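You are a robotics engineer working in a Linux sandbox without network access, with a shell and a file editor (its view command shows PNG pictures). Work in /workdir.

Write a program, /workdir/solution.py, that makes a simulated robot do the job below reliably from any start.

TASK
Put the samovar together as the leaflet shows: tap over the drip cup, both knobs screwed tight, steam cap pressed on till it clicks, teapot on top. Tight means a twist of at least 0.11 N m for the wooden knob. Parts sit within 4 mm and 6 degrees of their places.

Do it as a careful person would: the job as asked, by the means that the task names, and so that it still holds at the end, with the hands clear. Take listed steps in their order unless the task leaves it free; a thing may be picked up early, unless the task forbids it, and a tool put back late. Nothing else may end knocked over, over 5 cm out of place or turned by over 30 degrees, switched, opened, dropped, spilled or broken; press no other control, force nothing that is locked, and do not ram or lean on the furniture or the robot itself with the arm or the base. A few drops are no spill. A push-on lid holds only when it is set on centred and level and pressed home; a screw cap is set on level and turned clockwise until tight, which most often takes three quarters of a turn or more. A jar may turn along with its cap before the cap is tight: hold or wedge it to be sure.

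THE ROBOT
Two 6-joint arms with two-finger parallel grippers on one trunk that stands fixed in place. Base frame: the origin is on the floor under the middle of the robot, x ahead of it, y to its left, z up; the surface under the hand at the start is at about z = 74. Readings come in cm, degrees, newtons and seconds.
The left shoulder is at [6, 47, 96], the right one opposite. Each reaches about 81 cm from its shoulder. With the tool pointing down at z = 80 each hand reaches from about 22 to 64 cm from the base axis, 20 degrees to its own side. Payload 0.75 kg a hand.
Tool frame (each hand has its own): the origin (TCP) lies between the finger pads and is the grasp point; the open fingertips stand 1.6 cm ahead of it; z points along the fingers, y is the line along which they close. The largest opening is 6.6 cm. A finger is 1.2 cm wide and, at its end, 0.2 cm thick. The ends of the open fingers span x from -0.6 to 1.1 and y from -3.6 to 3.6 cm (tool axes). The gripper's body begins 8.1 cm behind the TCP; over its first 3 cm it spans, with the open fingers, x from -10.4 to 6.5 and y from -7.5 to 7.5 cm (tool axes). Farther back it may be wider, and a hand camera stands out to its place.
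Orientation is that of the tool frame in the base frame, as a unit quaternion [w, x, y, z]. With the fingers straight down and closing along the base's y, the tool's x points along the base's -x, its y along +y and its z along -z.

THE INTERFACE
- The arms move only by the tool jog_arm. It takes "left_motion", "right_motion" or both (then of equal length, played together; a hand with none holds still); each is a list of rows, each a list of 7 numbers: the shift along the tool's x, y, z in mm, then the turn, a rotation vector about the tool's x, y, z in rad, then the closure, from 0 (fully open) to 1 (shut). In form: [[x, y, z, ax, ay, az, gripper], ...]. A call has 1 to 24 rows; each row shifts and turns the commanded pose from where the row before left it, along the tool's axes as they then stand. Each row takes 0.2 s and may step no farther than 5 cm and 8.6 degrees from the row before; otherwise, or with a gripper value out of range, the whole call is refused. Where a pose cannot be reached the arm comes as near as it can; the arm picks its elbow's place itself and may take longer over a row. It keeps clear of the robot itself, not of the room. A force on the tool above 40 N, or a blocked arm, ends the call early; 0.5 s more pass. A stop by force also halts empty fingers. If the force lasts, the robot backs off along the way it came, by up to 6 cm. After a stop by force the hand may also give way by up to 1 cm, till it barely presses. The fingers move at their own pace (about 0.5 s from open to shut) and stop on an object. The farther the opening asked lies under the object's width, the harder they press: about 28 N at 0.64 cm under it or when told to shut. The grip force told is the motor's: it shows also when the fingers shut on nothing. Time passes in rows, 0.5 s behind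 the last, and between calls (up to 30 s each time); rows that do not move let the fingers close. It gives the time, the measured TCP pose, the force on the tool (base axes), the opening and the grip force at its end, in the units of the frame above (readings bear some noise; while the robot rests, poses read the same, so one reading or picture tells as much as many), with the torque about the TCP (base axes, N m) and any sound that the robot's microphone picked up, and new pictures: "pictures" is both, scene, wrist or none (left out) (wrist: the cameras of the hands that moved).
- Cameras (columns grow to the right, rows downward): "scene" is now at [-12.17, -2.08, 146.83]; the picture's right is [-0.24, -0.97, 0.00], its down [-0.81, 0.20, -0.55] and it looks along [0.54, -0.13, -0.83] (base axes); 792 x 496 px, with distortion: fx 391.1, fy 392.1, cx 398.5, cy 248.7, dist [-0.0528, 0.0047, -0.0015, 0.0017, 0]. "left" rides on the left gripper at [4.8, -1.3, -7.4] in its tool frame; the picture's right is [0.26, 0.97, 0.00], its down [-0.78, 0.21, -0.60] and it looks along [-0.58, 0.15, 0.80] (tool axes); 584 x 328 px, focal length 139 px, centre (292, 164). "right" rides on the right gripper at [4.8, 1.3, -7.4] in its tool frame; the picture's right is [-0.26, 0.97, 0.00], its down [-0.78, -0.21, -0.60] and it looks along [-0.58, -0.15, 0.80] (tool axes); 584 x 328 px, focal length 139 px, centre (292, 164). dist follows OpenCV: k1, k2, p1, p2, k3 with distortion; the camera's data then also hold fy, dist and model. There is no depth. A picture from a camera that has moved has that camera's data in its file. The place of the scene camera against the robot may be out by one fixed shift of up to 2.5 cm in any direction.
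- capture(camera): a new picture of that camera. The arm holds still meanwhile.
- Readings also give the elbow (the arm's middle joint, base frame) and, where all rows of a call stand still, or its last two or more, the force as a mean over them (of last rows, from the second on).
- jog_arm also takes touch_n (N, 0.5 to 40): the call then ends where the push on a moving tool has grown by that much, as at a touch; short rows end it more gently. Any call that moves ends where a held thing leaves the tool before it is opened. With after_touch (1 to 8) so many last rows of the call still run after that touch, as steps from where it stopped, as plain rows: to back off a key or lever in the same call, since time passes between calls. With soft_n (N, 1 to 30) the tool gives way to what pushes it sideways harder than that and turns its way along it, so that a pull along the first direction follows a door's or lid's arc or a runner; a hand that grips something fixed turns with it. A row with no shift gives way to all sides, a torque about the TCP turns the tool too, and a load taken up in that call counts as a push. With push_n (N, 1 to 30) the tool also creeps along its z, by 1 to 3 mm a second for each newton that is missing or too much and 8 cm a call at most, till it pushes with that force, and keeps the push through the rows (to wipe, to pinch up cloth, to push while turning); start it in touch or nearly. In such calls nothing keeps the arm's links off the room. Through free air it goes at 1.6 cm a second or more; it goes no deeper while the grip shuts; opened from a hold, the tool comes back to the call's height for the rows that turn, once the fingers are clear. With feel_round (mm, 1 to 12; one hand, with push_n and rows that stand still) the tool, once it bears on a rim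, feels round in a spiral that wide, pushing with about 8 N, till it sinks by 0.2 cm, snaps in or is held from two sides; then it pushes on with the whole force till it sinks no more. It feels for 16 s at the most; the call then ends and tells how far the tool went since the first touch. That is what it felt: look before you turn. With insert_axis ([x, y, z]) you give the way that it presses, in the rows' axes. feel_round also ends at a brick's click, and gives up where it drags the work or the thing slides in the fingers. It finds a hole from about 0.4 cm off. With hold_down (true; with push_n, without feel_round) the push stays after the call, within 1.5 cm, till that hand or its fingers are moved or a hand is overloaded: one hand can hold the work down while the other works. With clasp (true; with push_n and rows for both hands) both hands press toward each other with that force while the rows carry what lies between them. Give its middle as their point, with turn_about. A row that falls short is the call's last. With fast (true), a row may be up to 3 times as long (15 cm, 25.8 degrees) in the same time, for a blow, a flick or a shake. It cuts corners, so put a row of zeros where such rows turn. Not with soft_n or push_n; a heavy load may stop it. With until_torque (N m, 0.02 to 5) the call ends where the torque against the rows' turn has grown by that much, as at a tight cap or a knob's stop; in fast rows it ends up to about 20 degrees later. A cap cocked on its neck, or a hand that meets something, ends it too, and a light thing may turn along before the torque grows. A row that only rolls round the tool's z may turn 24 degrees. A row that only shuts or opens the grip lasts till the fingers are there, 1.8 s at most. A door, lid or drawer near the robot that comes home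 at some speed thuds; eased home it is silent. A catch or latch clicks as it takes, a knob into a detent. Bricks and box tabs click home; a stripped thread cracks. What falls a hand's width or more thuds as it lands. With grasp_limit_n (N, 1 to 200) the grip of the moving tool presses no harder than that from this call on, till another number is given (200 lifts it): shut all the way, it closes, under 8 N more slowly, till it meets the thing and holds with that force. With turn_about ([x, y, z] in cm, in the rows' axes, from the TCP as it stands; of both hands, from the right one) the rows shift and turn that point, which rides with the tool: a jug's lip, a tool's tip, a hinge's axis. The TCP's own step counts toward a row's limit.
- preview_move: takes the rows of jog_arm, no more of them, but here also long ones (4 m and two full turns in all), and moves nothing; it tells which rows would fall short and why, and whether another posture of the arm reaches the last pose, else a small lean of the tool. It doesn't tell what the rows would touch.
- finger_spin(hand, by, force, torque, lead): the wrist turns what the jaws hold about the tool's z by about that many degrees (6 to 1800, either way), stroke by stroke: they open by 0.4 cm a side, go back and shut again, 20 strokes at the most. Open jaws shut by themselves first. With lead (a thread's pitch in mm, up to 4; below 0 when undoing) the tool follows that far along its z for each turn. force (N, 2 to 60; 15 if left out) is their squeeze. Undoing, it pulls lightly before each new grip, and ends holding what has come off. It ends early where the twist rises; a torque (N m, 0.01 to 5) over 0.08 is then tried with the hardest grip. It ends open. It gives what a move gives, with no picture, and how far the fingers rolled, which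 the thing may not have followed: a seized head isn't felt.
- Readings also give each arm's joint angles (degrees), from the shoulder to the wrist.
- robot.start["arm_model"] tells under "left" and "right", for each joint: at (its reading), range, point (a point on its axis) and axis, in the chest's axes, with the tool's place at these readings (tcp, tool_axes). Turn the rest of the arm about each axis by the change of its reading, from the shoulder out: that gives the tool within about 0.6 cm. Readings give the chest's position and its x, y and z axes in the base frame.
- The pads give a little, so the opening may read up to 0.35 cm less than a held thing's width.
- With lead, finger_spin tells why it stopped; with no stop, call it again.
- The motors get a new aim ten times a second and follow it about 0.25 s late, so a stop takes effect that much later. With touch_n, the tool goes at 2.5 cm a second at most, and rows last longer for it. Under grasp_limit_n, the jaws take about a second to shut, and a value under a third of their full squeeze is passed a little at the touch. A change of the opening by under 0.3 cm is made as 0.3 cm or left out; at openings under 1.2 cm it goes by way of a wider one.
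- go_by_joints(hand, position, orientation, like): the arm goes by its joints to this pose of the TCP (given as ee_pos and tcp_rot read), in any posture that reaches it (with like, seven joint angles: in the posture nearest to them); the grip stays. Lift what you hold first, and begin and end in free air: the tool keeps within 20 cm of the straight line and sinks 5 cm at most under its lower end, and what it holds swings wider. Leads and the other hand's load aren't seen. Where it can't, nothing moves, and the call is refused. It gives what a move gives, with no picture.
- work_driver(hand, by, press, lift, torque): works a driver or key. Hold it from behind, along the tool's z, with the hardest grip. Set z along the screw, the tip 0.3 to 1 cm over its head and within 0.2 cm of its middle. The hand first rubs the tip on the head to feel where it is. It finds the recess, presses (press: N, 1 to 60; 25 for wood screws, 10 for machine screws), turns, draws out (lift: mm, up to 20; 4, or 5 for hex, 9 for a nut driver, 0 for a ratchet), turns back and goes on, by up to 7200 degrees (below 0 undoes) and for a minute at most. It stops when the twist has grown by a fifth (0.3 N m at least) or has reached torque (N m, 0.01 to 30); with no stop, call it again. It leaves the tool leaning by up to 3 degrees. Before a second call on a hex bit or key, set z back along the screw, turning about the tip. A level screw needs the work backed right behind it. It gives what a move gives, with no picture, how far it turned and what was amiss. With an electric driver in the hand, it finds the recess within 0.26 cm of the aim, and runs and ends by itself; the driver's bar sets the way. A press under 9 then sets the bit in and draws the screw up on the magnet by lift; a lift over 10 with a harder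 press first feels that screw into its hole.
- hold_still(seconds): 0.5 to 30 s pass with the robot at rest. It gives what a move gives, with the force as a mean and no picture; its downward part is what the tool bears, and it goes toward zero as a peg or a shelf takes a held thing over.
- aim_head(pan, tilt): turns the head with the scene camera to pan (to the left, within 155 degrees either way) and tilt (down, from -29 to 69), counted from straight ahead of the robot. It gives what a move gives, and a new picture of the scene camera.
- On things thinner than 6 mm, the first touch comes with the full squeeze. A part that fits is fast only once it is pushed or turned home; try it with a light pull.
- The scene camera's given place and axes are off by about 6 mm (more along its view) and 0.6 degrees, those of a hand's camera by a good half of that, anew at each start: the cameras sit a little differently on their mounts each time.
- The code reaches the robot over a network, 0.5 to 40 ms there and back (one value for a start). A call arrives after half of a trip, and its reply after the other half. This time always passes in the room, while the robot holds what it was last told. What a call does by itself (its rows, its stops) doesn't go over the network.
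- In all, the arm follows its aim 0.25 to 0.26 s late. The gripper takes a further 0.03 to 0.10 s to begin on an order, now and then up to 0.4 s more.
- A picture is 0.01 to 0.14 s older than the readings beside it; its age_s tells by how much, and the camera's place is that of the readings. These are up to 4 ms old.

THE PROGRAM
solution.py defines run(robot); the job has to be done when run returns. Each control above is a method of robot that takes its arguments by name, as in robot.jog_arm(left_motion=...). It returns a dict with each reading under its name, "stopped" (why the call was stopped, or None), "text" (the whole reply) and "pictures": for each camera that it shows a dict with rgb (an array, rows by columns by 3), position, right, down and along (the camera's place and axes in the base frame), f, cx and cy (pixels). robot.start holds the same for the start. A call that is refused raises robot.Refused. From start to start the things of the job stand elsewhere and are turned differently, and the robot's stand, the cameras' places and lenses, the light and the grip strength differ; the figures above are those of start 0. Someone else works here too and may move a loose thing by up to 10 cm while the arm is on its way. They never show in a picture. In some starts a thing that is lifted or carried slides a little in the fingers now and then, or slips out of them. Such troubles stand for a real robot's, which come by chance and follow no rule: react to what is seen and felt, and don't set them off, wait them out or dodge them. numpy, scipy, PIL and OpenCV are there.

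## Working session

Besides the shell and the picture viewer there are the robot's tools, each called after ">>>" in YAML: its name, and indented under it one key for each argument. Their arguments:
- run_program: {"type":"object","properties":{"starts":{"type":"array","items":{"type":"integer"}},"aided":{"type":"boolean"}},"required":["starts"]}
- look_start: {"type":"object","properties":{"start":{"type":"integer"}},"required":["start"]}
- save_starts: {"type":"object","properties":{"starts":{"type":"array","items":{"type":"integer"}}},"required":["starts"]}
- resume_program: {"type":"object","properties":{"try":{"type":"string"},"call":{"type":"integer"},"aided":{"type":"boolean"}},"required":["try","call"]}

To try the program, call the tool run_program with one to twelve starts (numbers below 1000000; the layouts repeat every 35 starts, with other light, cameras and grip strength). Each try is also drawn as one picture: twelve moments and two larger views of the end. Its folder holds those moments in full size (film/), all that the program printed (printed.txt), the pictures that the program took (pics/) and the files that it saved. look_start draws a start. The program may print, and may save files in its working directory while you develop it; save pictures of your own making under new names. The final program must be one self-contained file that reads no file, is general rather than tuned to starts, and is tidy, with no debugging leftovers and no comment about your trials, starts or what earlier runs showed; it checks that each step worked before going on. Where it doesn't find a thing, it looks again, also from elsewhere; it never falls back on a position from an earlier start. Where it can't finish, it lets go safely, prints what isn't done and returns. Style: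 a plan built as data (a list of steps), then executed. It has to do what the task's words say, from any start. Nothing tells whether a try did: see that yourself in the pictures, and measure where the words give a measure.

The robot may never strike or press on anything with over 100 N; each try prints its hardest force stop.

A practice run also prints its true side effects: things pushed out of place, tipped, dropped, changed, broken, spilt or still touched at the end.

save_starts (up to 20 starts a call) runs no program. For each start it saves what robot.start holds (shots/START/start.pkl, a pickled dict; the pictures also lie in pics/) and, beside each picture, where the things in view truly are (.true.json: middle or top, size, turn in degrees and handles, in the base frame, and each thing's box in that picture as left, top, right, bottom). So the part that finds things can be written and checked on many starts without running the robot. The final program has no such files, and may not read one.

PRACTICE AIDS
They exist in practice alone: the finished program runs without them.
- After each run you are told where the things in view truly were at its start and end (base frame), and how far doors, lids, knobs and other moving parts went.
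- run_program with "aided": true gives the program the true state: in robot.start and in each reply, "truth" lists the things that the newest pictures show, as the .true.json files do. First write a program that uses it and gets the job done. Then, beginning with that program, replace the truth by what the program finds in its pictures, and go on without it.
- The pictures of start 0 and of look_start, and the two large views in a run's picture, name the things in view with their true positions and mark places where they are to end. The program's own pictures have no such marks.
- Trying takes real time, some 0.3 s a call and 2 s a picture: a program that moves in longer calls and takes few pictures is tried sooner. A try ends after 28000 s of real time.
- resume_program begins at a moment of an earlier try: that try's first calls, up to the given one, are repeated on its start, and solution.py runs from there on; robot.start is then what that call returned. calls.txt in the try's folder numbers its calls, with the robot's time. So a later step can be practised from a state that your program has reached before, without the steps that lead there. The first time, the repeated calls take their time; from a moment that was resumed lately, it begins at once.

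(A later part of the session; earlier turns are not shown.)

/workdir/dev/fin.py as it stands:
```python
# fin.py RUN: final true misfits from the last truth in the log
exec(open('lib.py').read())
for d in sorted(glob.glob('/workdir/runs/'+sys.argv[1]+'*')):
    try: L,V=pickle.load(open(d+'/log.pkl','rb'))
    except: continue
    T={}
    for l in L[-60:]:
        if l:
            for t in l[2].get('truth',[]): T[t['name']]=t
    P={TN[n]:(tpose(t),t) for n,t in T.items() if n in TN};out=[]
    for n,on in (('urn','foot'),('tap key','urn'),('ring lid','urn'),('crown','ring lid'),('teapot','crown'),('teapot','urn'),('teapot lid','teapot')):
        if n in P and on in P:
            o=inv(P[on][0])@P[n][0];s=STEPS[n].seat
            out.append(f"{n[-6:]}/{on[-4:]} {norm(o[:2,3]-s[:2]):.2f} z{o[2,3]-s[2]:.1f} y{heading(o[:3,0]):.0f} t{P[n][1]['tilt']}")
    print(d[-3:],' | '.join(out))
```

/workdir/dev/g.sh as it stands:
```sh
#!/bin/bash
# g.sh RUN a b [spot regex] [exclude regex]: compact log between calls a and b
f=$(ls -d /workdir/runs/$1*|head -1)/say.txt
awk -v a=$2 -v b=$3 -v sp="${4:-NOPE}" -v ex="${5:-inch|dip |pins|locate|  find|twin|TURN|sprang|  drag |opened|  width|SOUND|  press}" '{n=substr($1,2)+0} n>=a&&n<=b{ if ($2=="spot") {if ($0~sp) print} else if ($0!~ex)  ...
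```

>>> resume_program:
  try: "067_start348"
  call: 372
  aided: true

```text
start 348: the program ran to its end; ended at 921 s after 97 calls; force stops 0; side effects: none; picture: runs/069_start348/film.png
truly, at the start (base frame, cm): samovar foot middle [55.7, 5.0, 77.1], turned 99.0 degrees; ash pan middle [36.7, 8.4, 75.0], turned -58.0 degrees; iron grate middle [43.3, -19.4, 75.4], turned 173.0 degrees; samovar urn middle [67.0, 41.7, 82.9], turned -143.0 degrees; ring lid middle [62.5, -14.7, 75.7], turned -94.0 degrees; samovar crown middle [58.6, -31.0, 76.2], turned -179.0 degrees; small teapot middle [43.5, -37.2, 77.9], turned 177.0 degrees; small teapot lid middle [62.0, -43.5, 75.6], turned -156.0 degrees; tap key middle [45.7, 44.2, 77.1], turned 147.0 degrees; wooden knob middle [36.9, 25.9, 75.2], turned -79.0 degrees; wooden knob middle [54.6, 18.4, 75.2], turned -151.0 degrees; steam cap middle [46.3, 19.7, 75.0], turned -44.0 degrees; key block middle [40.0, 41.0, 75.1], turned -90.0 degrees
truly, at the end (base frame, cm): samovar foot middle [45.8, 12.6, 77.1], turned 99.0 degrees; samovar urn middle [43.6, 12.4, 88.3], turned 99.0 degrees; ring lid middle [58.5, -16.7, 75.7], turned -25.0 degrees; samovar crown middle [58.6, -31.0, 76.2], turned -179.0 degrees; small teapot middle [43.5, -37.2, 77.9], turned 177.0 degrees; small teapot lid middle [62.0, -43.5, 75.6], turned -156.0 degrees; tap key middle [45.7, 44.2, 77.1], turned 147.0 degrees; wooden knob middle [51.2, 51.8, 75.8], turned 95.0 degrees; wooden knob middle [43.3, 55.8, 75.8], turned 112.0 degrees; steam cap middle [53.4, 43.0, 75.0], turned -81.0 degrees; key block middle [40.0, 41.0, 75.1], turned -90.0 degrees
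urn: the steam cap does not show where it was
```

```bash
cd /workdir/dev && echo > last.py && ./build.sh main.py last.py && wc -l ../solution.py && grep -n "def slide" -A48 src/90_hands.py src/95_job.py | cut -c1-170 | head -120
```

```text
2792 ../solution.py
src/95_job.py:63:    def slide(self, name, goal, keep_clear=(), depth=0):
src/95_job.py-64-        """Clear a part's path and slide it along; a heavy one tips by and by between the pads, so it is gripped anew on the way."""
src/95_job.py-65-        path = slid(self.belief.pose(name), goal, np.linspace(0, 1, 16))
src/95_job.py-66-        keep_clear = list(keep_clear) + [(PARTS[name].shape, pose) for pose in path]
src/95_job.py-67-        if depth == 0:
src/95_job.py-68-            self.stage_all(name, path, keep_clear)
src/95_job.py-69-        way = (goal - self.belief.pose(name))[:3, 3]
src/95_job.py-70-        count = 1 + heavy(name) * int(norm(way) / LONGEST_HAUL)
src/95_job.py-71-        for _ in range(count):
src/95_job.py-72-            self.haul(name, goal if count == 1 else shift(way / count) @ self.belief.pose(name), keep_clear, depth)
src/95_job.py-73-
src/95_job.py-74-    def set_up(self, name):
src/95_job.py-75-        """Slide the foot till it stands where both hands can build on it."""
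src/95_job.py-76-        for count in range(7):
src/95_job.py-77-            if not self.choose_site(5 + 1.5 * count):
src/95_job.py-78-                return self.done.append(name)
src/95_job.py-79-            self.slide(name, self.site)
src/95_job.py-80-        raise Trouble(f'the {name} does not follow')
src/95_job.py-81-
src/95_job.py-82-    def bring(self, name):
src/95_job.py-83-        for rider in self.belief.riders(name):
src/95_job.py-84-            self.reopen(rider)
src/95_job.py-85-            self.stage(rider, [])
src/95_job.py-86-        if name in self.twins and PARTS[name].turns == ONE_WAY:
src/95_job.py-87-            self.overlook()
src/95_job.py-88-        if name == 'urn':
src/95_job.py-89-            self.stage_all(name, self.seat(name)[None], [(URN, self.seat(name))])
src/95_job.py-90-        on_its_stud = STEPS[name].finish == 'screw' and self.belief.parents[name] == STEPS[name].onto
src/95_job.py-91-        (self.screw_on if on_its_stud else self.carry)(name, self.stage(name, []))
src/95_job.py-92-
src/95_job.py-93-    def seated(self, name, strictness):
src/95_job.py-94-        """Whether a part is down on its seat, however it is turned."""
src/95_job.py-95-        step = STEPS[name]
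src/95_job.py-96-        if self.belief.parents[name] != step.onto or step.finish in ('screw', 'press'):
src/95_job.py-97-            return name in self.fastened
src/95_job.py-98-        unsure = PARTS[name].turns == ONE_WAY and self.belief.turn_doubt(name, step.onto) > 1.3
src/95_job.py-99-        say('  yaw doubt', name, self.belief.turn_doubt(name, step.onto))  #dev
src/95_job.py-100-        if step.finish == 'centre' or unsure:
src/95_job.py-101-            self.overlook()
src/95_job.py-102-        offset = inv(self.seat(name)) @ self.belief.pose(name)
src/95_job.py-103-        say('  misfit', name, between(np.eye(4), offset) * [1, 1, 1, 57, 57, 57], true_gap(self, name))  #dev
src/95_job.py-104-        if (offset[2, 3] > .45 or lean(offset) > 4.5 or norm(offset[:2, 3]) > 1.2) and not self.belief.riders(name):
src/95_job.py-105-            return False
src/95_job.py-106-        self.rest_on_seat(name)
src/95_job.py-107-        aside = norm((self.belief.pose(name) - self.seat(name))[:2, 3])
src/95_job.py-108-        say('  aside', aside)  #dev
src/95_job.py-109-        return step.finish != 'centre' or aside < .4 * max(strictness, .75 if self.belief.riders(name) else .6)
src/95_job.py-110-
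src/95_job.py-111-    def turned(self, name):
```

>>> run_program:
  starts: [349,351,352,353,354,355,356,357,358,383,398,375]
  aided: true

```text
start 349: the program ran to its end; ended at 1302 s after 846 calls; force stops 0; side effects: none; picture: runs/070_start349/film.png
truly, at the start (base frame, cm): samovar foot middle [41.2, 10.5, 77.1], turned -95.0 degrees; ash pan middle [27.1, -8.8, 75.0], turned -89.0 degrees; iron grate middle [34.5, -18.8, 75.4], turned -115.0 degrees; samovar urn middle [61.4, 41.1, 82.9], turned -97.0 degrees; ring lid middle [54.8, -9.7, 75.7], turned -109.0 degrees; samovar crown middle [54.9, -27.5, 76.2], turned 120.0 degrees; small teapot middle [39.7, -40.6, 77.9], turned -70.0 degrees; small teapot lid middle [24.3, -23.3, 75.6], turned -92.0 degrees; tap key middle [30.2, 48.7, 77.1], turned -125.0 degrees; wooden knob middle [25.2, 0.0, 75.2], turned -92.0 degrees; wooden knob middle [63.8, 8.2, 75.2], turned -57.0 degrees; steam cap middle [34.6, 20.3, 75.0], turned 1.0 degrees; key block middle [30.0, 41.0, 75.1], turned -90.0 degrees
truly, at the end (base frame, cm): samovar foot middle [29.9, 4.1, 77.1], turned -113.0 degrees; samovar urn middle [31.8, 3.2, 88.3], turned -113.0 degrees; ring lid middle [35.3, 1.8, 93.5], turned -112.0 degrees; samovar crown middle [35.3, 1.8, 97.4], turned 163.0 degrees; small teapot middle [35.5, 1.8, 102.3], turned -113.0 degrees; small teapot lid middle [35.5, 1.9, 107.2], turned 170.0 degrees; tap key middle [24.0, 6.5, 86.7], turned 67.0 degrees; wooden knob middle [32.9, -4.0, 94.6], turned 62.0 degrees; wooden knob middle [37.6, 7.5, 94.6], turned 26.0 degrees; steam cap middle [29.9, 3.9, 93.9], turned 85.0 degrees; key block middle [30.0, 41.0, 75.1], turned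 -90.0 degrees
The samovar is put together.

start 351: the program ran to its end; ended at 1340 s after 852 calls; force stops 0; side effects: none; picture: runs/070_start351/film.png
truly, at the start (base frame, cm): samovar foot middle [56.6, 9.0, 77.1], turned -105.0 degrees; ash pan middle [46.3, -10.1, 75.0], turned -101.0 degrees; iron grate middle [37.5, -10.1, 75.4], turned 163.0 degrees; samovar urn middle [55.9, 36.1, 82.9], turned 89.0 degrees; ring lid middle [60.8, -11.8, 75.7], turned -173.0 degrees; samovar crown middle [65.1, -36.5, 76.2], turned -162.0 degrees; small teapot middle [43.6, -43.8, 77.9], turned -88.0 degrees; small teapot lid middle [46.1, -27.1, 75.6], turned -70.0 degrees; tap key middle [39.6, 45.5, 77.1], turned -66.0 degrees; wooden knob middle [35.0, 14.5, 75.2], turned -108.0 degrees; wooden knob middle [35.7, 51.8, 75.2], turned -8.0 degrees; steam cap middle [56.1, -23.8, 75.0], turned -2.0 degrees; key block middle [40.0, 41.0, 75.1], turned -90.0 degrees
truly, at the end (base frame, cm): samovar foot middle [33.0, 2.9, 77.1], turned -106.0 degrees; samovar urn middle [35.1, 2.3, 88.3], turned -107.0 degrees; ring lid middle [38.6, 1.2, 93.5], turned -106.0 degrees; samovar crown middle [38.6, 1.2, 97.4], turned -120.0 degrees; small teapot middle [38.8, 1.3, 102.3], turned -105.0 degrees; small teapot lid middle [38.9, 1.4, 107.2], turned 77.0 degrees; tap key middle [27.0, 4.8, 86.7], turned 72.0 degrees; wooden knob middle [36.9, -4.7, 94.6], turned 74.0 degrees; wooden knob middle [40.3, 7.2, 94.6], turned -138.0 degrees; steam cap middle [33.0, 2.8, 93.9], turned -34.0 degrees; key block middle [40.0, 41.0, 75.1], turned -90.0 degrees
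tap key: the tap key does not show where it was
The samovar is put together.

start 352: the program ran to its end; ended at 1354 s after 884 calls; force stops 0; side effects: none; picture: runs/070_start352/film.png
truly, at the start (base frame, cm): samovar foot middle [49.6, -2.6, 77.1], turned -88.0 degrees; ash pan middle [32.8, -11.9, 75.0], turned 178.0 degrees; iron grate middle [36.8, -23.7, 75.4], turned -104.0 degrees; samovar urn middle [50.0, 19.9, 82.9], turned -12.0 degrees; ring lid middle [50.8, -21.4, 75.7], turned -88.0 degrees; samovar crown middle [54.7, -38.9, 76.2], turned -33.0 degrees; small teapot middle [33.4, -41.8, 77.9], turned -105.0 degrees; small teapot lid middle [25.4, -24.1, 75.6], turned 157.0 degrees; tap key middle [29.8, 22.7, 77.1], turned 121.0 degrees; wooden knob middle [22.4, -5.9, 75.2], turned -169.0 degrees; wooden knob middle [30.1, 10.4, 75.2], turned 43.0 degrees; steam cap middle [24.3, -13.5, 75.0], turned 35.0 degrees; key block middle [30.0, 31.0, 75.1], turned -90.0 degrees
truly, at the end (base frame, cm): samovar foot middle [31.9, 0.2, 77.1], turned -88.0 degrees; samovar urn middle [34.0, 0.4, 88.3], turned -90.0 degrees; ring lid middle [37.8, 0.3, 93.5], turned -89.0 degrees; samovar crown middle [37.7, 0.3, 97.4], turned 58.0 degrees; small teapot middle [37.6, 0.2, 102.3], turned -89.0 degrees; small teapot lid middle [37.6, 0.2, 107.2], turned 69.0 degrees; tap key middle [25.5, 0.4, 86.7], turned 90.0 degrees; wooden knob middle [37.9, -5.9, 94.6], turned -84.0 degrees; wooden knob middle [37.6, 6.5, 94.6], turned -98.0 degrees; steam cap middle [32.0, 0.2, 93.9], turned -113.0 degrees; key block middle [30.0, 31.0, 75.1], turned -90.0 degrees
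The samovar is put together.

start 353: the program ran to its end; ended at 1532 s after 1041 calls; force stops 0; side effects: none; picture: runs/070_start353/film.png
truly, at the start (base frame, cm): samovar foot middle [46.6, -2.3, 77.1], turned -112.0 degrees; ash pan middle [39.5, -17.6, 75.0], turned -112.0 degrees; iron grate middle [36.6, -27.4, 75.4], turned 103.0 degrees; samovar urn middle [60.1, 28.1, 82.9], turned -149.0 degrees; ring lid middle [54.3, -26.5, 75.7], turned 95.0 degrees; samovar crown middle [53.2, -44.4, 76.2], turned -100.0 degrees; small teapot middle [38.5, -47.0, 77.9], turned -74.0 degrees; small teapot lid middle [27.2, -16.3, 75.6], turned 125.0 degrees; tap key middle [36.4, 11.8, 77.1], turned -43.0 degrees; wooden knob middle [33.6, 21.5, 75.2], turned 122.0 degrees; wooden knob middle [28.7, 18.6, 75.2], turned 63.0 degrees; steam cap middle [29.6, -4.7, 75.0], turned -16.0 degrees; key block middle [30.0, 31.0, 75.1], turned -90.0 degrees; leaflet middle [78.5, -33.7, 87.3], turned -93.0 degrees
truly, at the end (base frame, cm): samovar foot middle [31.5, -1.0, 77.1], turned -84.0 degrees; ash pan middle [37.3, -0.5, 77.2], turned 44.0 degrees; iron grate middle [37.3, -0.3, 79.8], turned 4.0 degrees; samovar urn middle [33.6, -0.7, 88.3], turned -85.0 degrees; ring lid middle [37.4, -0.5, 93.5], turned -86.0 degrees; samovar crown middle [37.3, -0.5, 97.4], turned 25.0 degrees; small teapot middle [37.2, -0.6, 102.3], turned -85.0 degrees; small teapot lid middle [37.2, -0.5, 107.2], turned 30.0 degrees; tap key middle [25.2, -1.4, 86.7], turned -86.0 degrees; wooden knob middle [36.9, 5.7, 94.6], turned 158.0 degrees; wooden knob middle [37.8, -6.6, 94.6], turned 113.0 degrees; steam cap middle [31.6, -0.9, 93.9], turned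 -134.0 degrees; key block middle [30.0, 31.0, 75.1], turned -90.0 degrees
teapot lid: the teapot lid does not show where it was
The samovar is put together.

start 354: the program ran to its end; ended at 1517 s after 981 calls; force stops 0; side effects: none; picture: runs/070_start354/film.png
truly, at the start (base frame, cm): samovar foot middle [58.5, 12.5, 77.1], turned -77.0 degrees; ash pan middle [36.0, 0.6, 75.0], turned 161.0 degrees; iron grate middle [28.4, -15.7, 75.4], turned -56.0 degrees; samovar urn middle [53.6, 38.8, 82.9], turned -173.0 degrees; ring lid middle [51.8, -6.9, 75.7], turned 99.0 degrees; samovar crown middle [51.5, -24.5, 76.2], turned 113.0 degrees; small teapot middle [35.4, -31.7, 77.9], turned 117.0 degrees; small teapot lid middle [47.8, -44.4, 75.6], turned 104.0 degrees; tap key middle [32.9, 48.4, 77.1], turned 40.0 degrees; wooden knob middle [30.9, 22.3, 75.2], turned -166.0 degrees; wooden knob middle [27.7, 14.8, 75.2], turned -142.0 degrees; steam cap middle [40.8, 18.9, 75.0], turned 122.0 degrees; key block middle [30.0, 41.0, 75.1], turned -90.0 degrees
truly, at the end (base frame, cm): samovar foot middle [30.4, 0.1, 77.1], turned -77.0 degrees; samovar urn middle [32.4, 0.6, 88.3], turned -80.0 degrees; ring lid middle [35.9, 1.4, 93.5], turned -80.0 degrees; samovar crown middle [35.9, 1.4, 97.4], turned 124.0 degrees; small teapot middle [36.0, 1.4, 102.3], turned -78.0 degrees; small teapot lid middle [35.9, 1.3, 107.2], turned -94.0 degrees; tap key middle [24.0, -0.9, 86.7], turned -79.0 degrees; wooden knob middle [34.8, 7.5, 94.6], turned -178.0 degrees; wooden knob middle [36.9, -4.7, 94.6], turned 16.0 degrees; steam cap middle [30.1, 0.4, 93.9], turned -109.0 degrees; key block middle [30.0, 41.0, 75.1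], turned -90.0 degrees
ring lid: no clear path for the right arm
The samovar is put together.

start 355: the program ran to its end; ended at 1443 s after 929 calls; force stops 0; side effects: none; picture: runs/070_start355/film.png
truly, at the start (base frame, cm): samovar foot middle [46.5, 1.3, 77.1], turned -85.0 degrees; ash pan middle [26.1, -23.1, 75.0], turned 78.0 degrees; iron grate middle [37.3, -23.8, 75.4], turned -71.0 degrees; samovar urn middle [69.0, 26.8, 82.9], turned 148.0 degrees; ring lid middle [55.6, -19.4, 75.7], turned -99.0 degrees; samovar crown middle [52.2, -39.5, 76.2], turned -47.0 degrees; small teapot middle [36.1, -41.7, 77.9], turned -131.0 degrees; small teapot lid middle [28.4, -3.5, 75.6], turned -112.0 degrees; tap key middle [39.4, 15.4, 77.1], turned -49.0 degrees; wooden knob middle [31.7, 13.0, 75.2], turned -119.0 degrees; wooden knob middle [25.8, -12.1, 75.2], turned -147.0 degrees; steam cap middle [25.5, 24.1, 75.0], turned 178.0 degrees; key block middle [30.0, 36.0, 75.1], turned -90.0 degrees
truly, at the end (base frame, cm): samovar foot middle [31.6, -0.7, 77.1], turned -86.0 degrees; samovar urn middle [33.6, -0.4, 88.3], turned -88.0 degrees; ring lid middle [37.3, -0.3, 93.5], turned -89.0 degrees; samovar crown middle [37.4, -0.3, 97.4], turned 78.0 degrees; small teapot middle [37.3, -0.2, 102.3], turned -87.0 degrees; small teapot lid middle [37.2, -0.2, 107.2], turned -41.0 degrees; tap key middle [25.2, -0.6, 86.7], turned 93.0 degrees; wooden knob middle [37.2, 5.9, 94.6], turned -122.0 degrees; wooden knob middle [37.4, -6.5, 94.6], turned 100.0 degrees; steam cap middle [31.5, -0.4, 93.9], turned -17.0 degrees; key block middle [30.0, 36.0, 75.1], turned -90.0 degrees
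The samovar is put together.

start 356: the program ran to its end; ended at 1334 s after 895 calls; force stops 0; side effects: none; picture: runs/070_start356/film.png
truly, at the start (base frame, cm): samovar foot middle [49.4, 4.0, 77.1], turned -103.0 degrees; ash pan middle [38.9, -8.9, 75.0], turned 88.0 degrees; iron grate middle [40.8, -18.3, 75.4], turned -151.0 degrees; samovar urn middle [58.8, 33.2, 82.9], turned 123.0 degrees; ring lid middle [60.4, -18.4, 75.7], turned -103.0 degrees; samovar crown middle [62.2, -36.6, 76.2], turned -98.0 degrees; small teapot middle [47.0, -47.4, 77.9], turned -55.0 degrees; small teapot lid middle [37.8, -29.5, 75.6], turned 24.0 degrees; tap key middle [31.2, 5.4, 77.1], turned 154.0 degrees; wooden knob middle [32.9, 0.4, 75.2], turned 20.0 degrees; wooden knob middle [35.1, 25.1, 75.2], turned -35.0 degrees; steam cap middle [32.2, -14.3, 75.0], turned -27.0 degrees; key block middle [35.0, 36.0, 75.1], turned -90.0 degrees
truly, at the end (base frame, cm): samovar foot middle [32.1, 2.7, 77.1], turned -103.0 degrees; samovar urn middle [34.1, 2.3, 88.3], turned -104.0 degrees; ring lid middle [37.7, 1.4, 93.5], turned -103.0 degrees; samovar crown middle [37.8, 1.4, 97.4], turned -25.0 degrees; small teapot middle [38.0, 1.6, 102.3], turned -104.0 degrees; small teapot lid middle [37.9, 1.5, 107.2], turned 160.0 degrees; tap key middle [25.9, 4.2, 86.7], turned 75.0 degrees; wooden knob middle [36.3, -4.6, 94.6], turned 114.0 degrees; wooden knob middle [39.1, 7.4, 94.6], turned 61.0 degrees; steam cap middle [32.1, 2.7, 93.9], turned -85.0 degrees; key block middle [35.0, 36.0, 75.1], turned -90.0 degrees
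The samovar is put together.

start 357: the program ran to its end; ended at 1277 s after 839 calls; force stops 0; side effects: none; picture: runs/070_start357/film.png
truly, at the start (base frame, cm): samovar foot middle [41.2, 2.4, 77.1], turned -82.0 degrees; ash pan middle [62.0, 2.9, 75.0], turned 79.0 degrees; iron grate middle [36.2, -19.1, 75.4], turned 154.0 degrees; samovar urn middle [50.9, 27.4, 82.9], turned -176.0 degrees; ring lid middle [52.4, -17.2, 75.7], turned -104.0 degrees; samovar crown middle [51.2, -36.5, 76.2], turned -123.0 degrees; small teapot middle [36.3, -41.8, 77.9], turned 112.0 degrees; small teapot lid middle [30.5, -28.4, 75.6], turned 5.0 degrees; tap key middle [42.5, 46.3, 77.1], turned -52.0 degrees; wooden knob middle [28.2, 26.7, 75.2], turned 52.0 degrees; wooden knob middle [33.8, -10.9, 75.2], turned 12.0 degrees; steam cap middle [29.9, 21.0, 75.0], turned 130.0 degrees; key block middle [30.0, 36.0, 75.1], turned -90.0 degrees
truly, at the end (base frame, cm): samovar foot middle [30.4, 0.7, 77.1], turned -82.0 degrees; samovar urn middle [32.4, 1.1, 88.3], turned -83.0 degrees; ring lid middle [35.9, 1.6, 93.5], turned -85.0 degrees; samovar crown middle [36.1, 1.6, 97.4], turned -161.0 degrees; small teapot middle [36.2, 1.5, 102.3], turned -83.0 degrees; small teapot lid middle [36.2, 1.5, 107.2], turned -63.0 degrees; tap key middle [24.0, 0.0, 86.7], turned -82.0 degrees; wooden knob middle [35.4, 7.8, 94.6], turned 43.0 degrees; wooden knob middle [36.5, -4.6, 94.6], turned 82.0 degrees; steam cap middle [30.2, 1.1, 93.9], turned -150.0 degrees; key block middle [30.0, 36.0, 75.1], turned -90.0 degrees
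ash pan: the foot has moved
The samovar is put together.

start 358: the program ran to its end; ended at 615 s after 332 calls; force stops 0; side effects: none; picture: runs/070_start358/film.png
truly, at the start (base frame, cm): samovar foot middle [64.0, 14.4, 77.1], turned 123.0 degrees; ash pan middle [38.7, -34.0, 75.0], turned 58.0 degrees; iron grate middle [43.0, 3.8, 75.4], turned 151.0 degrees; samovar urn middle [69.0, 45.3, 82.9], turned -163.0 degrees; ring lid middle [67.5, -12.2, 75.7], turned 94.0 degrees; samovar crown middle [61.7, -38.5, 76.2], turned 4.0 degrees; small teapot middle [48.7, -38.9, 77.9], turned -90.0 degrees; small teapot lid middle [43.9, -11.9, 75.6], turned 16.0 degrees; tap key middle [49.6, 50.0, 77.1], turned -4.0 degrees; wooden knob middle [32.9, -12.7, 75.2], turned -60.0 degrees; wooden knob middle [42.4, 28.3, 75.2], turned 92.0 degrees; steam cap middle [40.2, -4.5, 75.0], turned 54.0 degrees; key block middle [40.0, 41.0, 75.1], turned -90.0 degrees
truly, at the end (base frame, cm): samovar foot middle [50.5, 24.7, 77.1], turned 121.0 degrees; iron grate middle [45.3, 21.8, 79.8], turned 92.0 degrees; samovar urn middle [77.7, 46.4, 82.9], turned -163.0 degrees; ring lid middle [67.5, -12.2, 75.7], turned 94.0 degrees; samovar crown middle [50.2, -3.5, 76.2], turned 40.0 degrees; small teapot middle [57.5, 52.8, 77.9], turned -126.0 degrees; small teapot lid middle [43.9, -11.9, 75.6], turned 16.0 degrees; tap key middle [49.6, 50.0, 77.1], turned -4.0 degrees; wooden knob middle [36.0, 8.2, 75.8], turned -172.0 degrees; wooden knob middle [52.3, 42.0, 75.8], turned -102.0 degrees; steam cap middle [40.2, -4.5, 75.0], turned 54.0 degrees; key block middle [40.0, 41.0, 75.1], turned -90.0 degrees
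urn: not in sight: urn
urn: no way leads the urn to its seat
urn: no way leads the urn to its seat
urn: no way leads the urn to its seat
urn: no way leads the urn to its seat
urn: no way leads the urn to its seat
urn: no way leads the urn to its seat
urn: no way leads the urn to its seat
urn: no way leads the urn to its seat
urn: no way leads the urn to its seat
Not done: urn, tap key, ring lid, first knob, second knob, steam cap, crown, teapot, teapot lid

start 383: the program ran to its end; ended at 1878 s after 1192 calls; force stops 0; side effects: none; picture: runs/070_start383/film.png
truly, at the start (base frame, cm): samovar foot middle [55.7, 5.0, 77.1], turned 99.0 degrees; ash pan middle [36.7, 8.4, 75.0], turned -58.0 degrees; iron grate middle [43.3, -19.4, 75.4], turned 173.0 degrees; samovar urn middle [67.0, 41.7, 82.9], turned -143.0 degrees; ring lid middle [62.5, -14.7, 75.7], turned -94.0 degrees; samovar crown middle [58.6, -31.0, 76.2], turned -179.0 degrees; small teapot middle [43.5, -37.2, 77.9], turned 177.0 degrees; small teapot lid middle [62.0, -43.5, 75.6], turned -156.0 degrees; tap key middle [45.7, 44.2, 77.1], turned 147.0 degrees; wooden knob middle [36.9, 25.9, 75.2], turned -79.0 degrees; wooden knob middle [54.6, 18.4, 75.2], turned -151.0 degrees; steam cap middle [46.3, 19.7, 75.0], turned -44.0 degrees; key block middle [40.0, 41.0, 75.1], turned -90.0 degrees
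truly, at the end (base frame, cm): samovar foot middle [49.7, 24.0, 77.1], turned 98.0 degrees; samovar urn middle [47.6, 23.7, 88.3], turned 98.0 degrees; ring lid middle [43.8, 23.2, 93.5], turned 99.0 degrees; samovar crown middle [43.8, 23.1, 97.4], turned -170.0 degrees; small teapot middle [43.8, 23.1, 102.3], turned 97.0 degrees; small teapot lid middle [43.9, 23.0, 107.2], turned -105.0 degrees; tap key middle [55.9, 24.9, 86.7], turned 97.0 degrees; wooden knob middle [44.8, 17.1, 94.6], turned -138.0 degrees; wooden knob middle [42.8, 29.3, 94.6], turned -43.0 degrees; key block middle [40.0, 41.0, 75.1], turned -90.0 degrees
ring lid: no clear path for the left arm
ring lid: no clear path for the left arm
teapot lid: the left arm was stopped: stopped in row 4 (left hand): the held thing left the tool; the commanded pose is now the measured one
The samovar is put together.

start 398: the program ran to its end; ended at 1479 s after 949 calls; force stops 0; side effects: none; picture: runs/070_start398/film.png
truly, at the start (base frame, cm): samovar foot middle [53.1, 1.0, 77.1], turned -90.0 degrees; ash pan middle [36.6, -17.9, 75.0], turned -28.0 degrees; iron grate middle [45.3, -18.9, 75.4], turned -88.0 degrees; samovar urn middle [68.6, 28.2, 82.9], turned 158.0 degrees; ring lid middle [61.9, -17.9, 75.7], turned -43.0 degrees; samovar crown middle [65.0, -46.7, 76.2], turned 157.0 degrees; small teapot middle [49.8, -40.3, 77.9], turned -76.0 degrees; small teapot lid middle [38.2, -29.7, 75.6], turned -97.0 degrees; tap key middle [49.0, 43.9, 77.1], turned 40.0 degrees; wooden knob middle [43.3, 13.8, 75.2], turned -56.0 degrees; wooden knob middle [36.4, 6.6, 75.2], turned -133.0 degrees; steam cap middle [33.1, -10.2, 75.0], turned -51.0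 degrees; key block middle [40.0, 36.0, 75.1], turned -90.0 degrees
truly, at the end (base frame, cm): samovar foot middle [34.7, 3.6, 77.1], turned -104.0 degrees; samovar urn middle [36.8, 3.2, 88.3], turned -107.0 degrees; ring lid middle [40.5, 2.2, 93.5], turned -106.0 degrees; samovar crown middle [40.4, 2.1, 97.4], turned -154.0 degrees; small teapot middle [40.4, 2.2, 102.3], turned -105.0 degrees; small teapot lid middle [40.5, 2.1, 107.2], turned 109.0 degrees; tap key middle [28.6, 5.6, 86.7], turned -106.0 degrees; wooden knob middle [42.2, 8.1, 94.6], turned -54.0 degrees; wooden knob middle [38.8, -3.8, 94.6], turned -67.0 degrees; steam cap middle [34.9, 3.7, 93.9], turned -110.0 degrees; key block middle [40.0, 36.0, 75.1], turned -90.0 degrees
ash pan: the ash pan does not show where it was
urn: the left arm was stopped: stopped in row 6 (left hand): the held thing left the tool; the commanded pose is now the measured one
ring lid: the right arm was stopped: stopped in row 4 (right hand): the held thing left the tool; the commanded pose is now the measured one
The samovar is put together.

start 375: the program ran to its end; ended at 1343 s after 891 calls; force stops 0; side effects: none; picture: runs/070_start375/film.png
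truly, at the start (base frame, cm): samovar foot middle [43.1, 6.0, 77.1], turned -90.0 degrees; ash pan middle [30.4, 19.9, 75.0], turned -15.0 degrees; iron grate middle [35.4, -11.8, 75.4], turned 104.0 degrees; samovar urn middle [61.3, 29.4, 82.9], turned -74.0 degrees; ring lid middle [51.9, -14.0, 75.7], turned -92.0 degrees; samovar crown middle [55.1, -31.1, 76.2], turned -119.0 degrees; small teapot middle [38.4, -33.9, 77.9], turned 112.0 degrees; small teapot lid middle [25.5, -28.0, 75.6], turned 117.0 degrees; tap key middle [25.5, 29.9, 77.1], turned -127.0 degrees; wooden knob middle [27.6, -5.9, 75.2], turned 109.0 degrees; wooden knob middle [39.1, 35.2, 75.2], turned 57.0 degrees; steam cap middle [56.0, -2.9, 75.0], turned 19.0 degrees; key block middle [30.0, 41.0, 75.1], turned -90.0 degrees
truly, at the end (base frame, cm): samovar foot middle [31.4, 1.9, 77.1], turned -89.0 degrees; samovar urn middle [33.6, 2.0, 88.3], turned -90.0 degrees; ring lid middle [37.1, 2.0, 93.5], turned -91.0 degrees; samovar crown middle [37.3, 2.0, 97.4], turned -15.0 degrees; small teapot middle [37.4, 2.1, 102.3], turned -90.0 degrees; small teapot lid middle [37.5, 2.1, 107.2], turned -17.0 degrees; tap key middle [25.1, 2.1, 86.7], turned -89.0 degrees; wooden knob middle [37.1, -4.2, 94.6], turned 115.0 degrees; wooden knob middle [37.2, 8.2, 94.6], turned -116.0 degrees; steam cap middle [31.3, 2.1, 93.9], turned -10.0 degrees; key block middle [30.0, 41.0, 75.1], turned -90.0 degrees
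The samovar is put together.
```

```bash
cd /workdir/dev && python3 fin.py 070 2>&1 | tail -14; grep -n -i "urn" ../runs/070_start358/say.txt | cut -c1-190 | head -50
```

```text
349 urn/foot 0.09 z-0.0 y0 t0 | ap key/urn 0.02 z0.0 y-180 t0 | ng lid/urn 0.08 z0.0 y1 t0 | crown/ lid 0.00 z-0.0 y-85 t0 | teapot/rown 0.22 z0.0 y84 t0 | teapot/urn 0.25 z15.8 y0 t0 | ot lid/apot 0.06 z-0.1 y-77 t0
351 urn/foot 0.11 z-0.0 y-1 t0 | ap key/urn 0.04 z0.0 y179 t0 | ng lid/urn 0.13 z0.0 y1 t0 | crown/ lid 0.00 z-0.0 y-14 t0 | teapot/rown 0.26 z0.0 y15 t0 | teapot/urn 0.17 z15.8 y2 t0 | ot lid/apot 0.10 z-0.1 y-178 t0
352 urn/foot 0.01 z-0.0 y-2 t0 | ap key/urn 0.05 z0.0 y180 t0 | ng lid/urn 0.10 z0.0 y1 t0 | crown/ lid 0.10 z-0.0 y147 t0 | teapot/rown 0.11 z0.0 y-147 t0 | teapot/urn 0.25 z15.8 y1 t0 | ot lid/apot 0.04 z-0.1 y158 t0
353 urn/foot 0.02 z0.0 y-1 t0 | ap key/urn 0.04 z-0.0 y-1 t0 | ng lid/urn 0.13 z-0.0 y-1 t0 | crown/ lid 0.10 z-0.0 y111 t0 | teapot/rown 0.12 z0.0 y-110 t0 | teapot/urn 0.27 z15.8 y-0 t0 | ot lid/apot 0.06 z-0.1 y115 t0
354 urn/foot 0.17 z0.0 y-3 t0 | ap key/urn 0.08 z-0.0 y1 t0 | ng lid/urn 0.28 z-0.0 y0 t0 | crown/ lid 0.00 z-0.0 y-156 t0 | teapot/rown 0.10 z0.0 y158 t0 | teapot/urn 0.24 z15.8 y2 t0 | ot lid/apot 0.17 z-0.1 y-16 t0
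355 urn/foot 0.09 z-0.0 y-2 t0 | ap key/urn 0.10 z0.0 y-179 t0 | ng lid/urn 0.10 z0.0 y-1 t0 | crown/ lid 0.10 z-0.0 y167 t0 | teapot/rown 0.18 z0.0 y-165 t0 | teapot/urn 0.15 z15.8 y1 t0 | ot lid/apot 0.11 z-0.1 y46 t0
356 urn/foot 0.06 z-0.0 y-1 t0 | ap key/urn 0.14 z0.0 y179 t0 | ng lid/urn 0.09 z0.0 y1 t0 | crown/ lid 0.10 z-0.0 y78 t0 | teapot/rown 0.32 z0.0 y-79 t0 | teapot/urn 0.35 z15.8 y-0 t0 | ot lid/apot 0.18 z-0.1 y-96 t0
357 urn/foot 0.08 z-0.0 y-1 t0 | ap key/urn 0.07 z0.0 y1 t0 | ng lid/urn 0.27 z0.0 y-2 t0 | crown/ lid 0.20 z-0.0 y-76 t0 | teapot/rown 0.11 z0.0 y78 t0 | teapot/urn 0.03 z15.8 y0 t0 | ot lid/apot 0.04 z-0.1 y20 t0
358 urn/foot 39.48 z-5.4 y76 t0 | ap key/urn 26.02 z-4.2 y159 t0 | ng lid/urn 56.12 z-12.4 y-103 t0 | crown/ lid 19.36 z-3.4 y-54 t0 | teapot/rown 56.81 z-3.2 y-166 t0 | teapot/urn 23.55 z-3.2 y37 t0 | ot lid/apot 66.15 z-7.3 y142 t0
375 urn/foot 0.10 z-0.0 y-1 t0 | ap key/urn 0.11 z0.0 y1 t0 | ng lid/urn 0.30 z0.0 y-1 t0 | crown/ lid 0.20 z-0.0 y76 t0 | teapot/rown 0.18 z0.0 y-75 t0 | teapot/urn 0.14 z15.8 y0 t0 | ot lid/apot 0.11 z-0.1 y73 t0
383 urn/foot 0.02 z-0.0 y-0 t0 | ap key/urn 0.07 z0.0 y-1 t0 | ng lid/urn 0.05 z0.0 y1 t0 | crown/ lid 0.10 z-0.0 y91 t0 | teapot/rown 0.04 z0.0 y-93 t0 | teapot/urn 0.12 z15.8 y-1 t0 | ot lid/apot 0.11 z-0.1 y158 t0
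398 urn/foot 0.08 z-0.0 y-3 t0 | ap key/urn 0.14 z0.0 y1 t0 | ng lid/urn 0.13 z0.0 y1 t0 | crown/ lid 0.14 z-0.0 y-48 t0 | teapot/rown 0.14 z0.0 y49 t0 | teapot/urn 0.16 z15.8 y2 t0 | ot lid/apot 0.17 z-0.1 y-146 t0
4:[4]    find urn
6:[4]     turn urn True -0.6
7:[4]     spot urn         ok  d119 sh0.68 n326/325 sur0.2 [-0.56 -0.3   0.33] [-0.3  0.1 -0.9] true-fit [-2.2   0.26 -0.33] yaw 1 tilt 0
8:[4]     twin urn 68.76075169768833
15:[4]     turn ring lid True -0.3
20:[4]     turn teapot True 0.6
55:[7]     turn urn False 0.7
56:[7]     spot urn         ok  d55 sh0.55 n43/33 sur2.1 [ 0.08 -0.12 -0.95] [-1.  -0.5  0.7] true-fit [-1.2  -0.16  0.95] yaw -0 tilt 0
57:[7]     turn ring lid False -0.1
61:[10]     turn urn True -0.1
62:[10]     spot urn         ok  d51 sh0.45 n318/316 sur3.1 [ 0.26  0.16 -0.39] [-0.5  1.  -0. ] true-fit [-0.95 -0.73  0.39] yaw 1 tilt 0
65:[14]     turn teapot True 1.3
67:[14]     turn ring lid True 0.3
69:[14]     turn urn False 0.3
70:[14]     spot urn         BAD d87 sh0.41 n246/260 sur1.5 [-0.18  0.05  0.4 ] [ 0.1 -0.1  0.3] true-fit [-0.65 -0.6  -0.4 ] yaw 0 tilt 0
74:[17]     turn teapot True 0.4
80:[21]     turn teapot True -0.2
84:[23]     turn teapot True 0.1
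90:[29]     turn teapot False 0.1
99:[32]     turn ring lid False 0.1
106:[34]     turn ring lid False -0.0
121:[44]     turn ring lid False -0.0
137:[60]     turn urn False 0.2
138:[60]     spot urn         BAD d34 sh0.02 n30/50 sur0.6 [-0.07  0.1  -0.3 ] [-0.2  0.4  0.2] true-fit [-0.36 -0.49  0.31] yaw 0 tilt 0
144:[64]     turn ring lid False -0.1
149:[66]     turn ring lid False -0.1
245:[138]     turn urn False 0.5
246:[138]     spot urn         BAD d54 sh0.41 n22/22 sur0.4 [-0.09  0.05 -0.01] [-0.  -0.1  0.5] true-fit [ 0.03 -0.49  0.02] yaw -0 tilt 0
253:[144]     turn teapot True -0.4
257:[146]     turn teapot False -0.1
271:[156]     turn ring lid True -0.3
279:[158]     turn ring lid True -0.4
296:[169]     turn ring lid True 0.9
304:[173]     turn teapot True -0.4
306:[175]     turn teapot True -0.2
312:[183]     turn teapot True -0.8
316:[187]     turn teapot False 0.0
319:[187]     turn urn False -0.1
320:[187]     spot urn         BAD d51 sh0.24 n194/197 sur0.1 [ 0.07 -0.   -0.  ] [ 0.1 -0.1 -0.1] true-fit [-0.13 -0.42  0.01] yaw 0 tilt 0
321:[189]     turn teapot True 0.0
324:[189]     turn urn False 0.1
325:[189]     spot urn         BAD d50 sh0.09 n137/137 sur0.2 [-0.05  0.01 -0.09] [-0.2 -0.   0.1] true-fit [-0.01 -0.45  0.1 ] yaw 0 tilt 0
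335:[199]     turn teapot True 0.3
337:[199]     turn urn False -0.4
338:[199]     spot urn         BAD d51 sh0.24 n219/229 sur0.6 [ 0.13 -0.06  0.06] [-0.1 -0.1 -0.5] true-fit [-0.19 -0.39 -0.04] yaw 1 tilt 0
342:[204]     turn teapot True 0.4
351:[206]     turn teapot True 0.1
360:[212]     turn teapot True 0.0
370:[215]     turn urn True -0.2
371:[215]     spot urn         BAD d23 sh0.40 n54/45 sur1.4 [-0.27  0.15 -0.16] [-0.3 -0.3 -0.1] true-fit [ 0.22 -0.61  0.17] yaw 0 tilt 0
```

View /workdir/runs/070_start358/film.png

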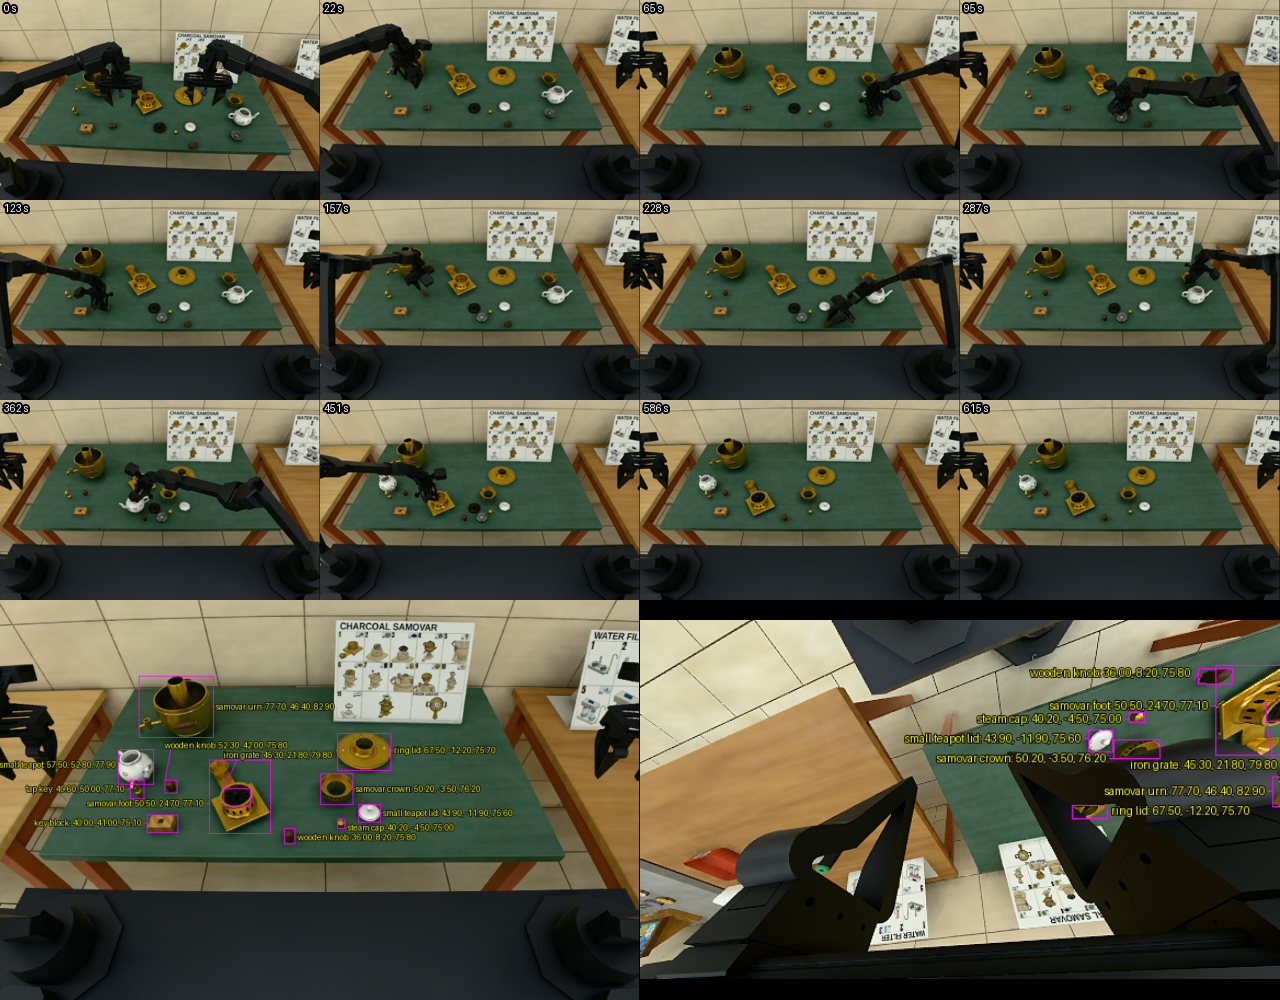

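```bash
cd /workdir/dev && ./g.sh 070_start358 366 470 urn "turn " | cut -c1-200 | head -70; echo ...; ./g.sh 070_start358 560 620 urn "turn " | cut -c1-200 | head -40
```

```text
...
```

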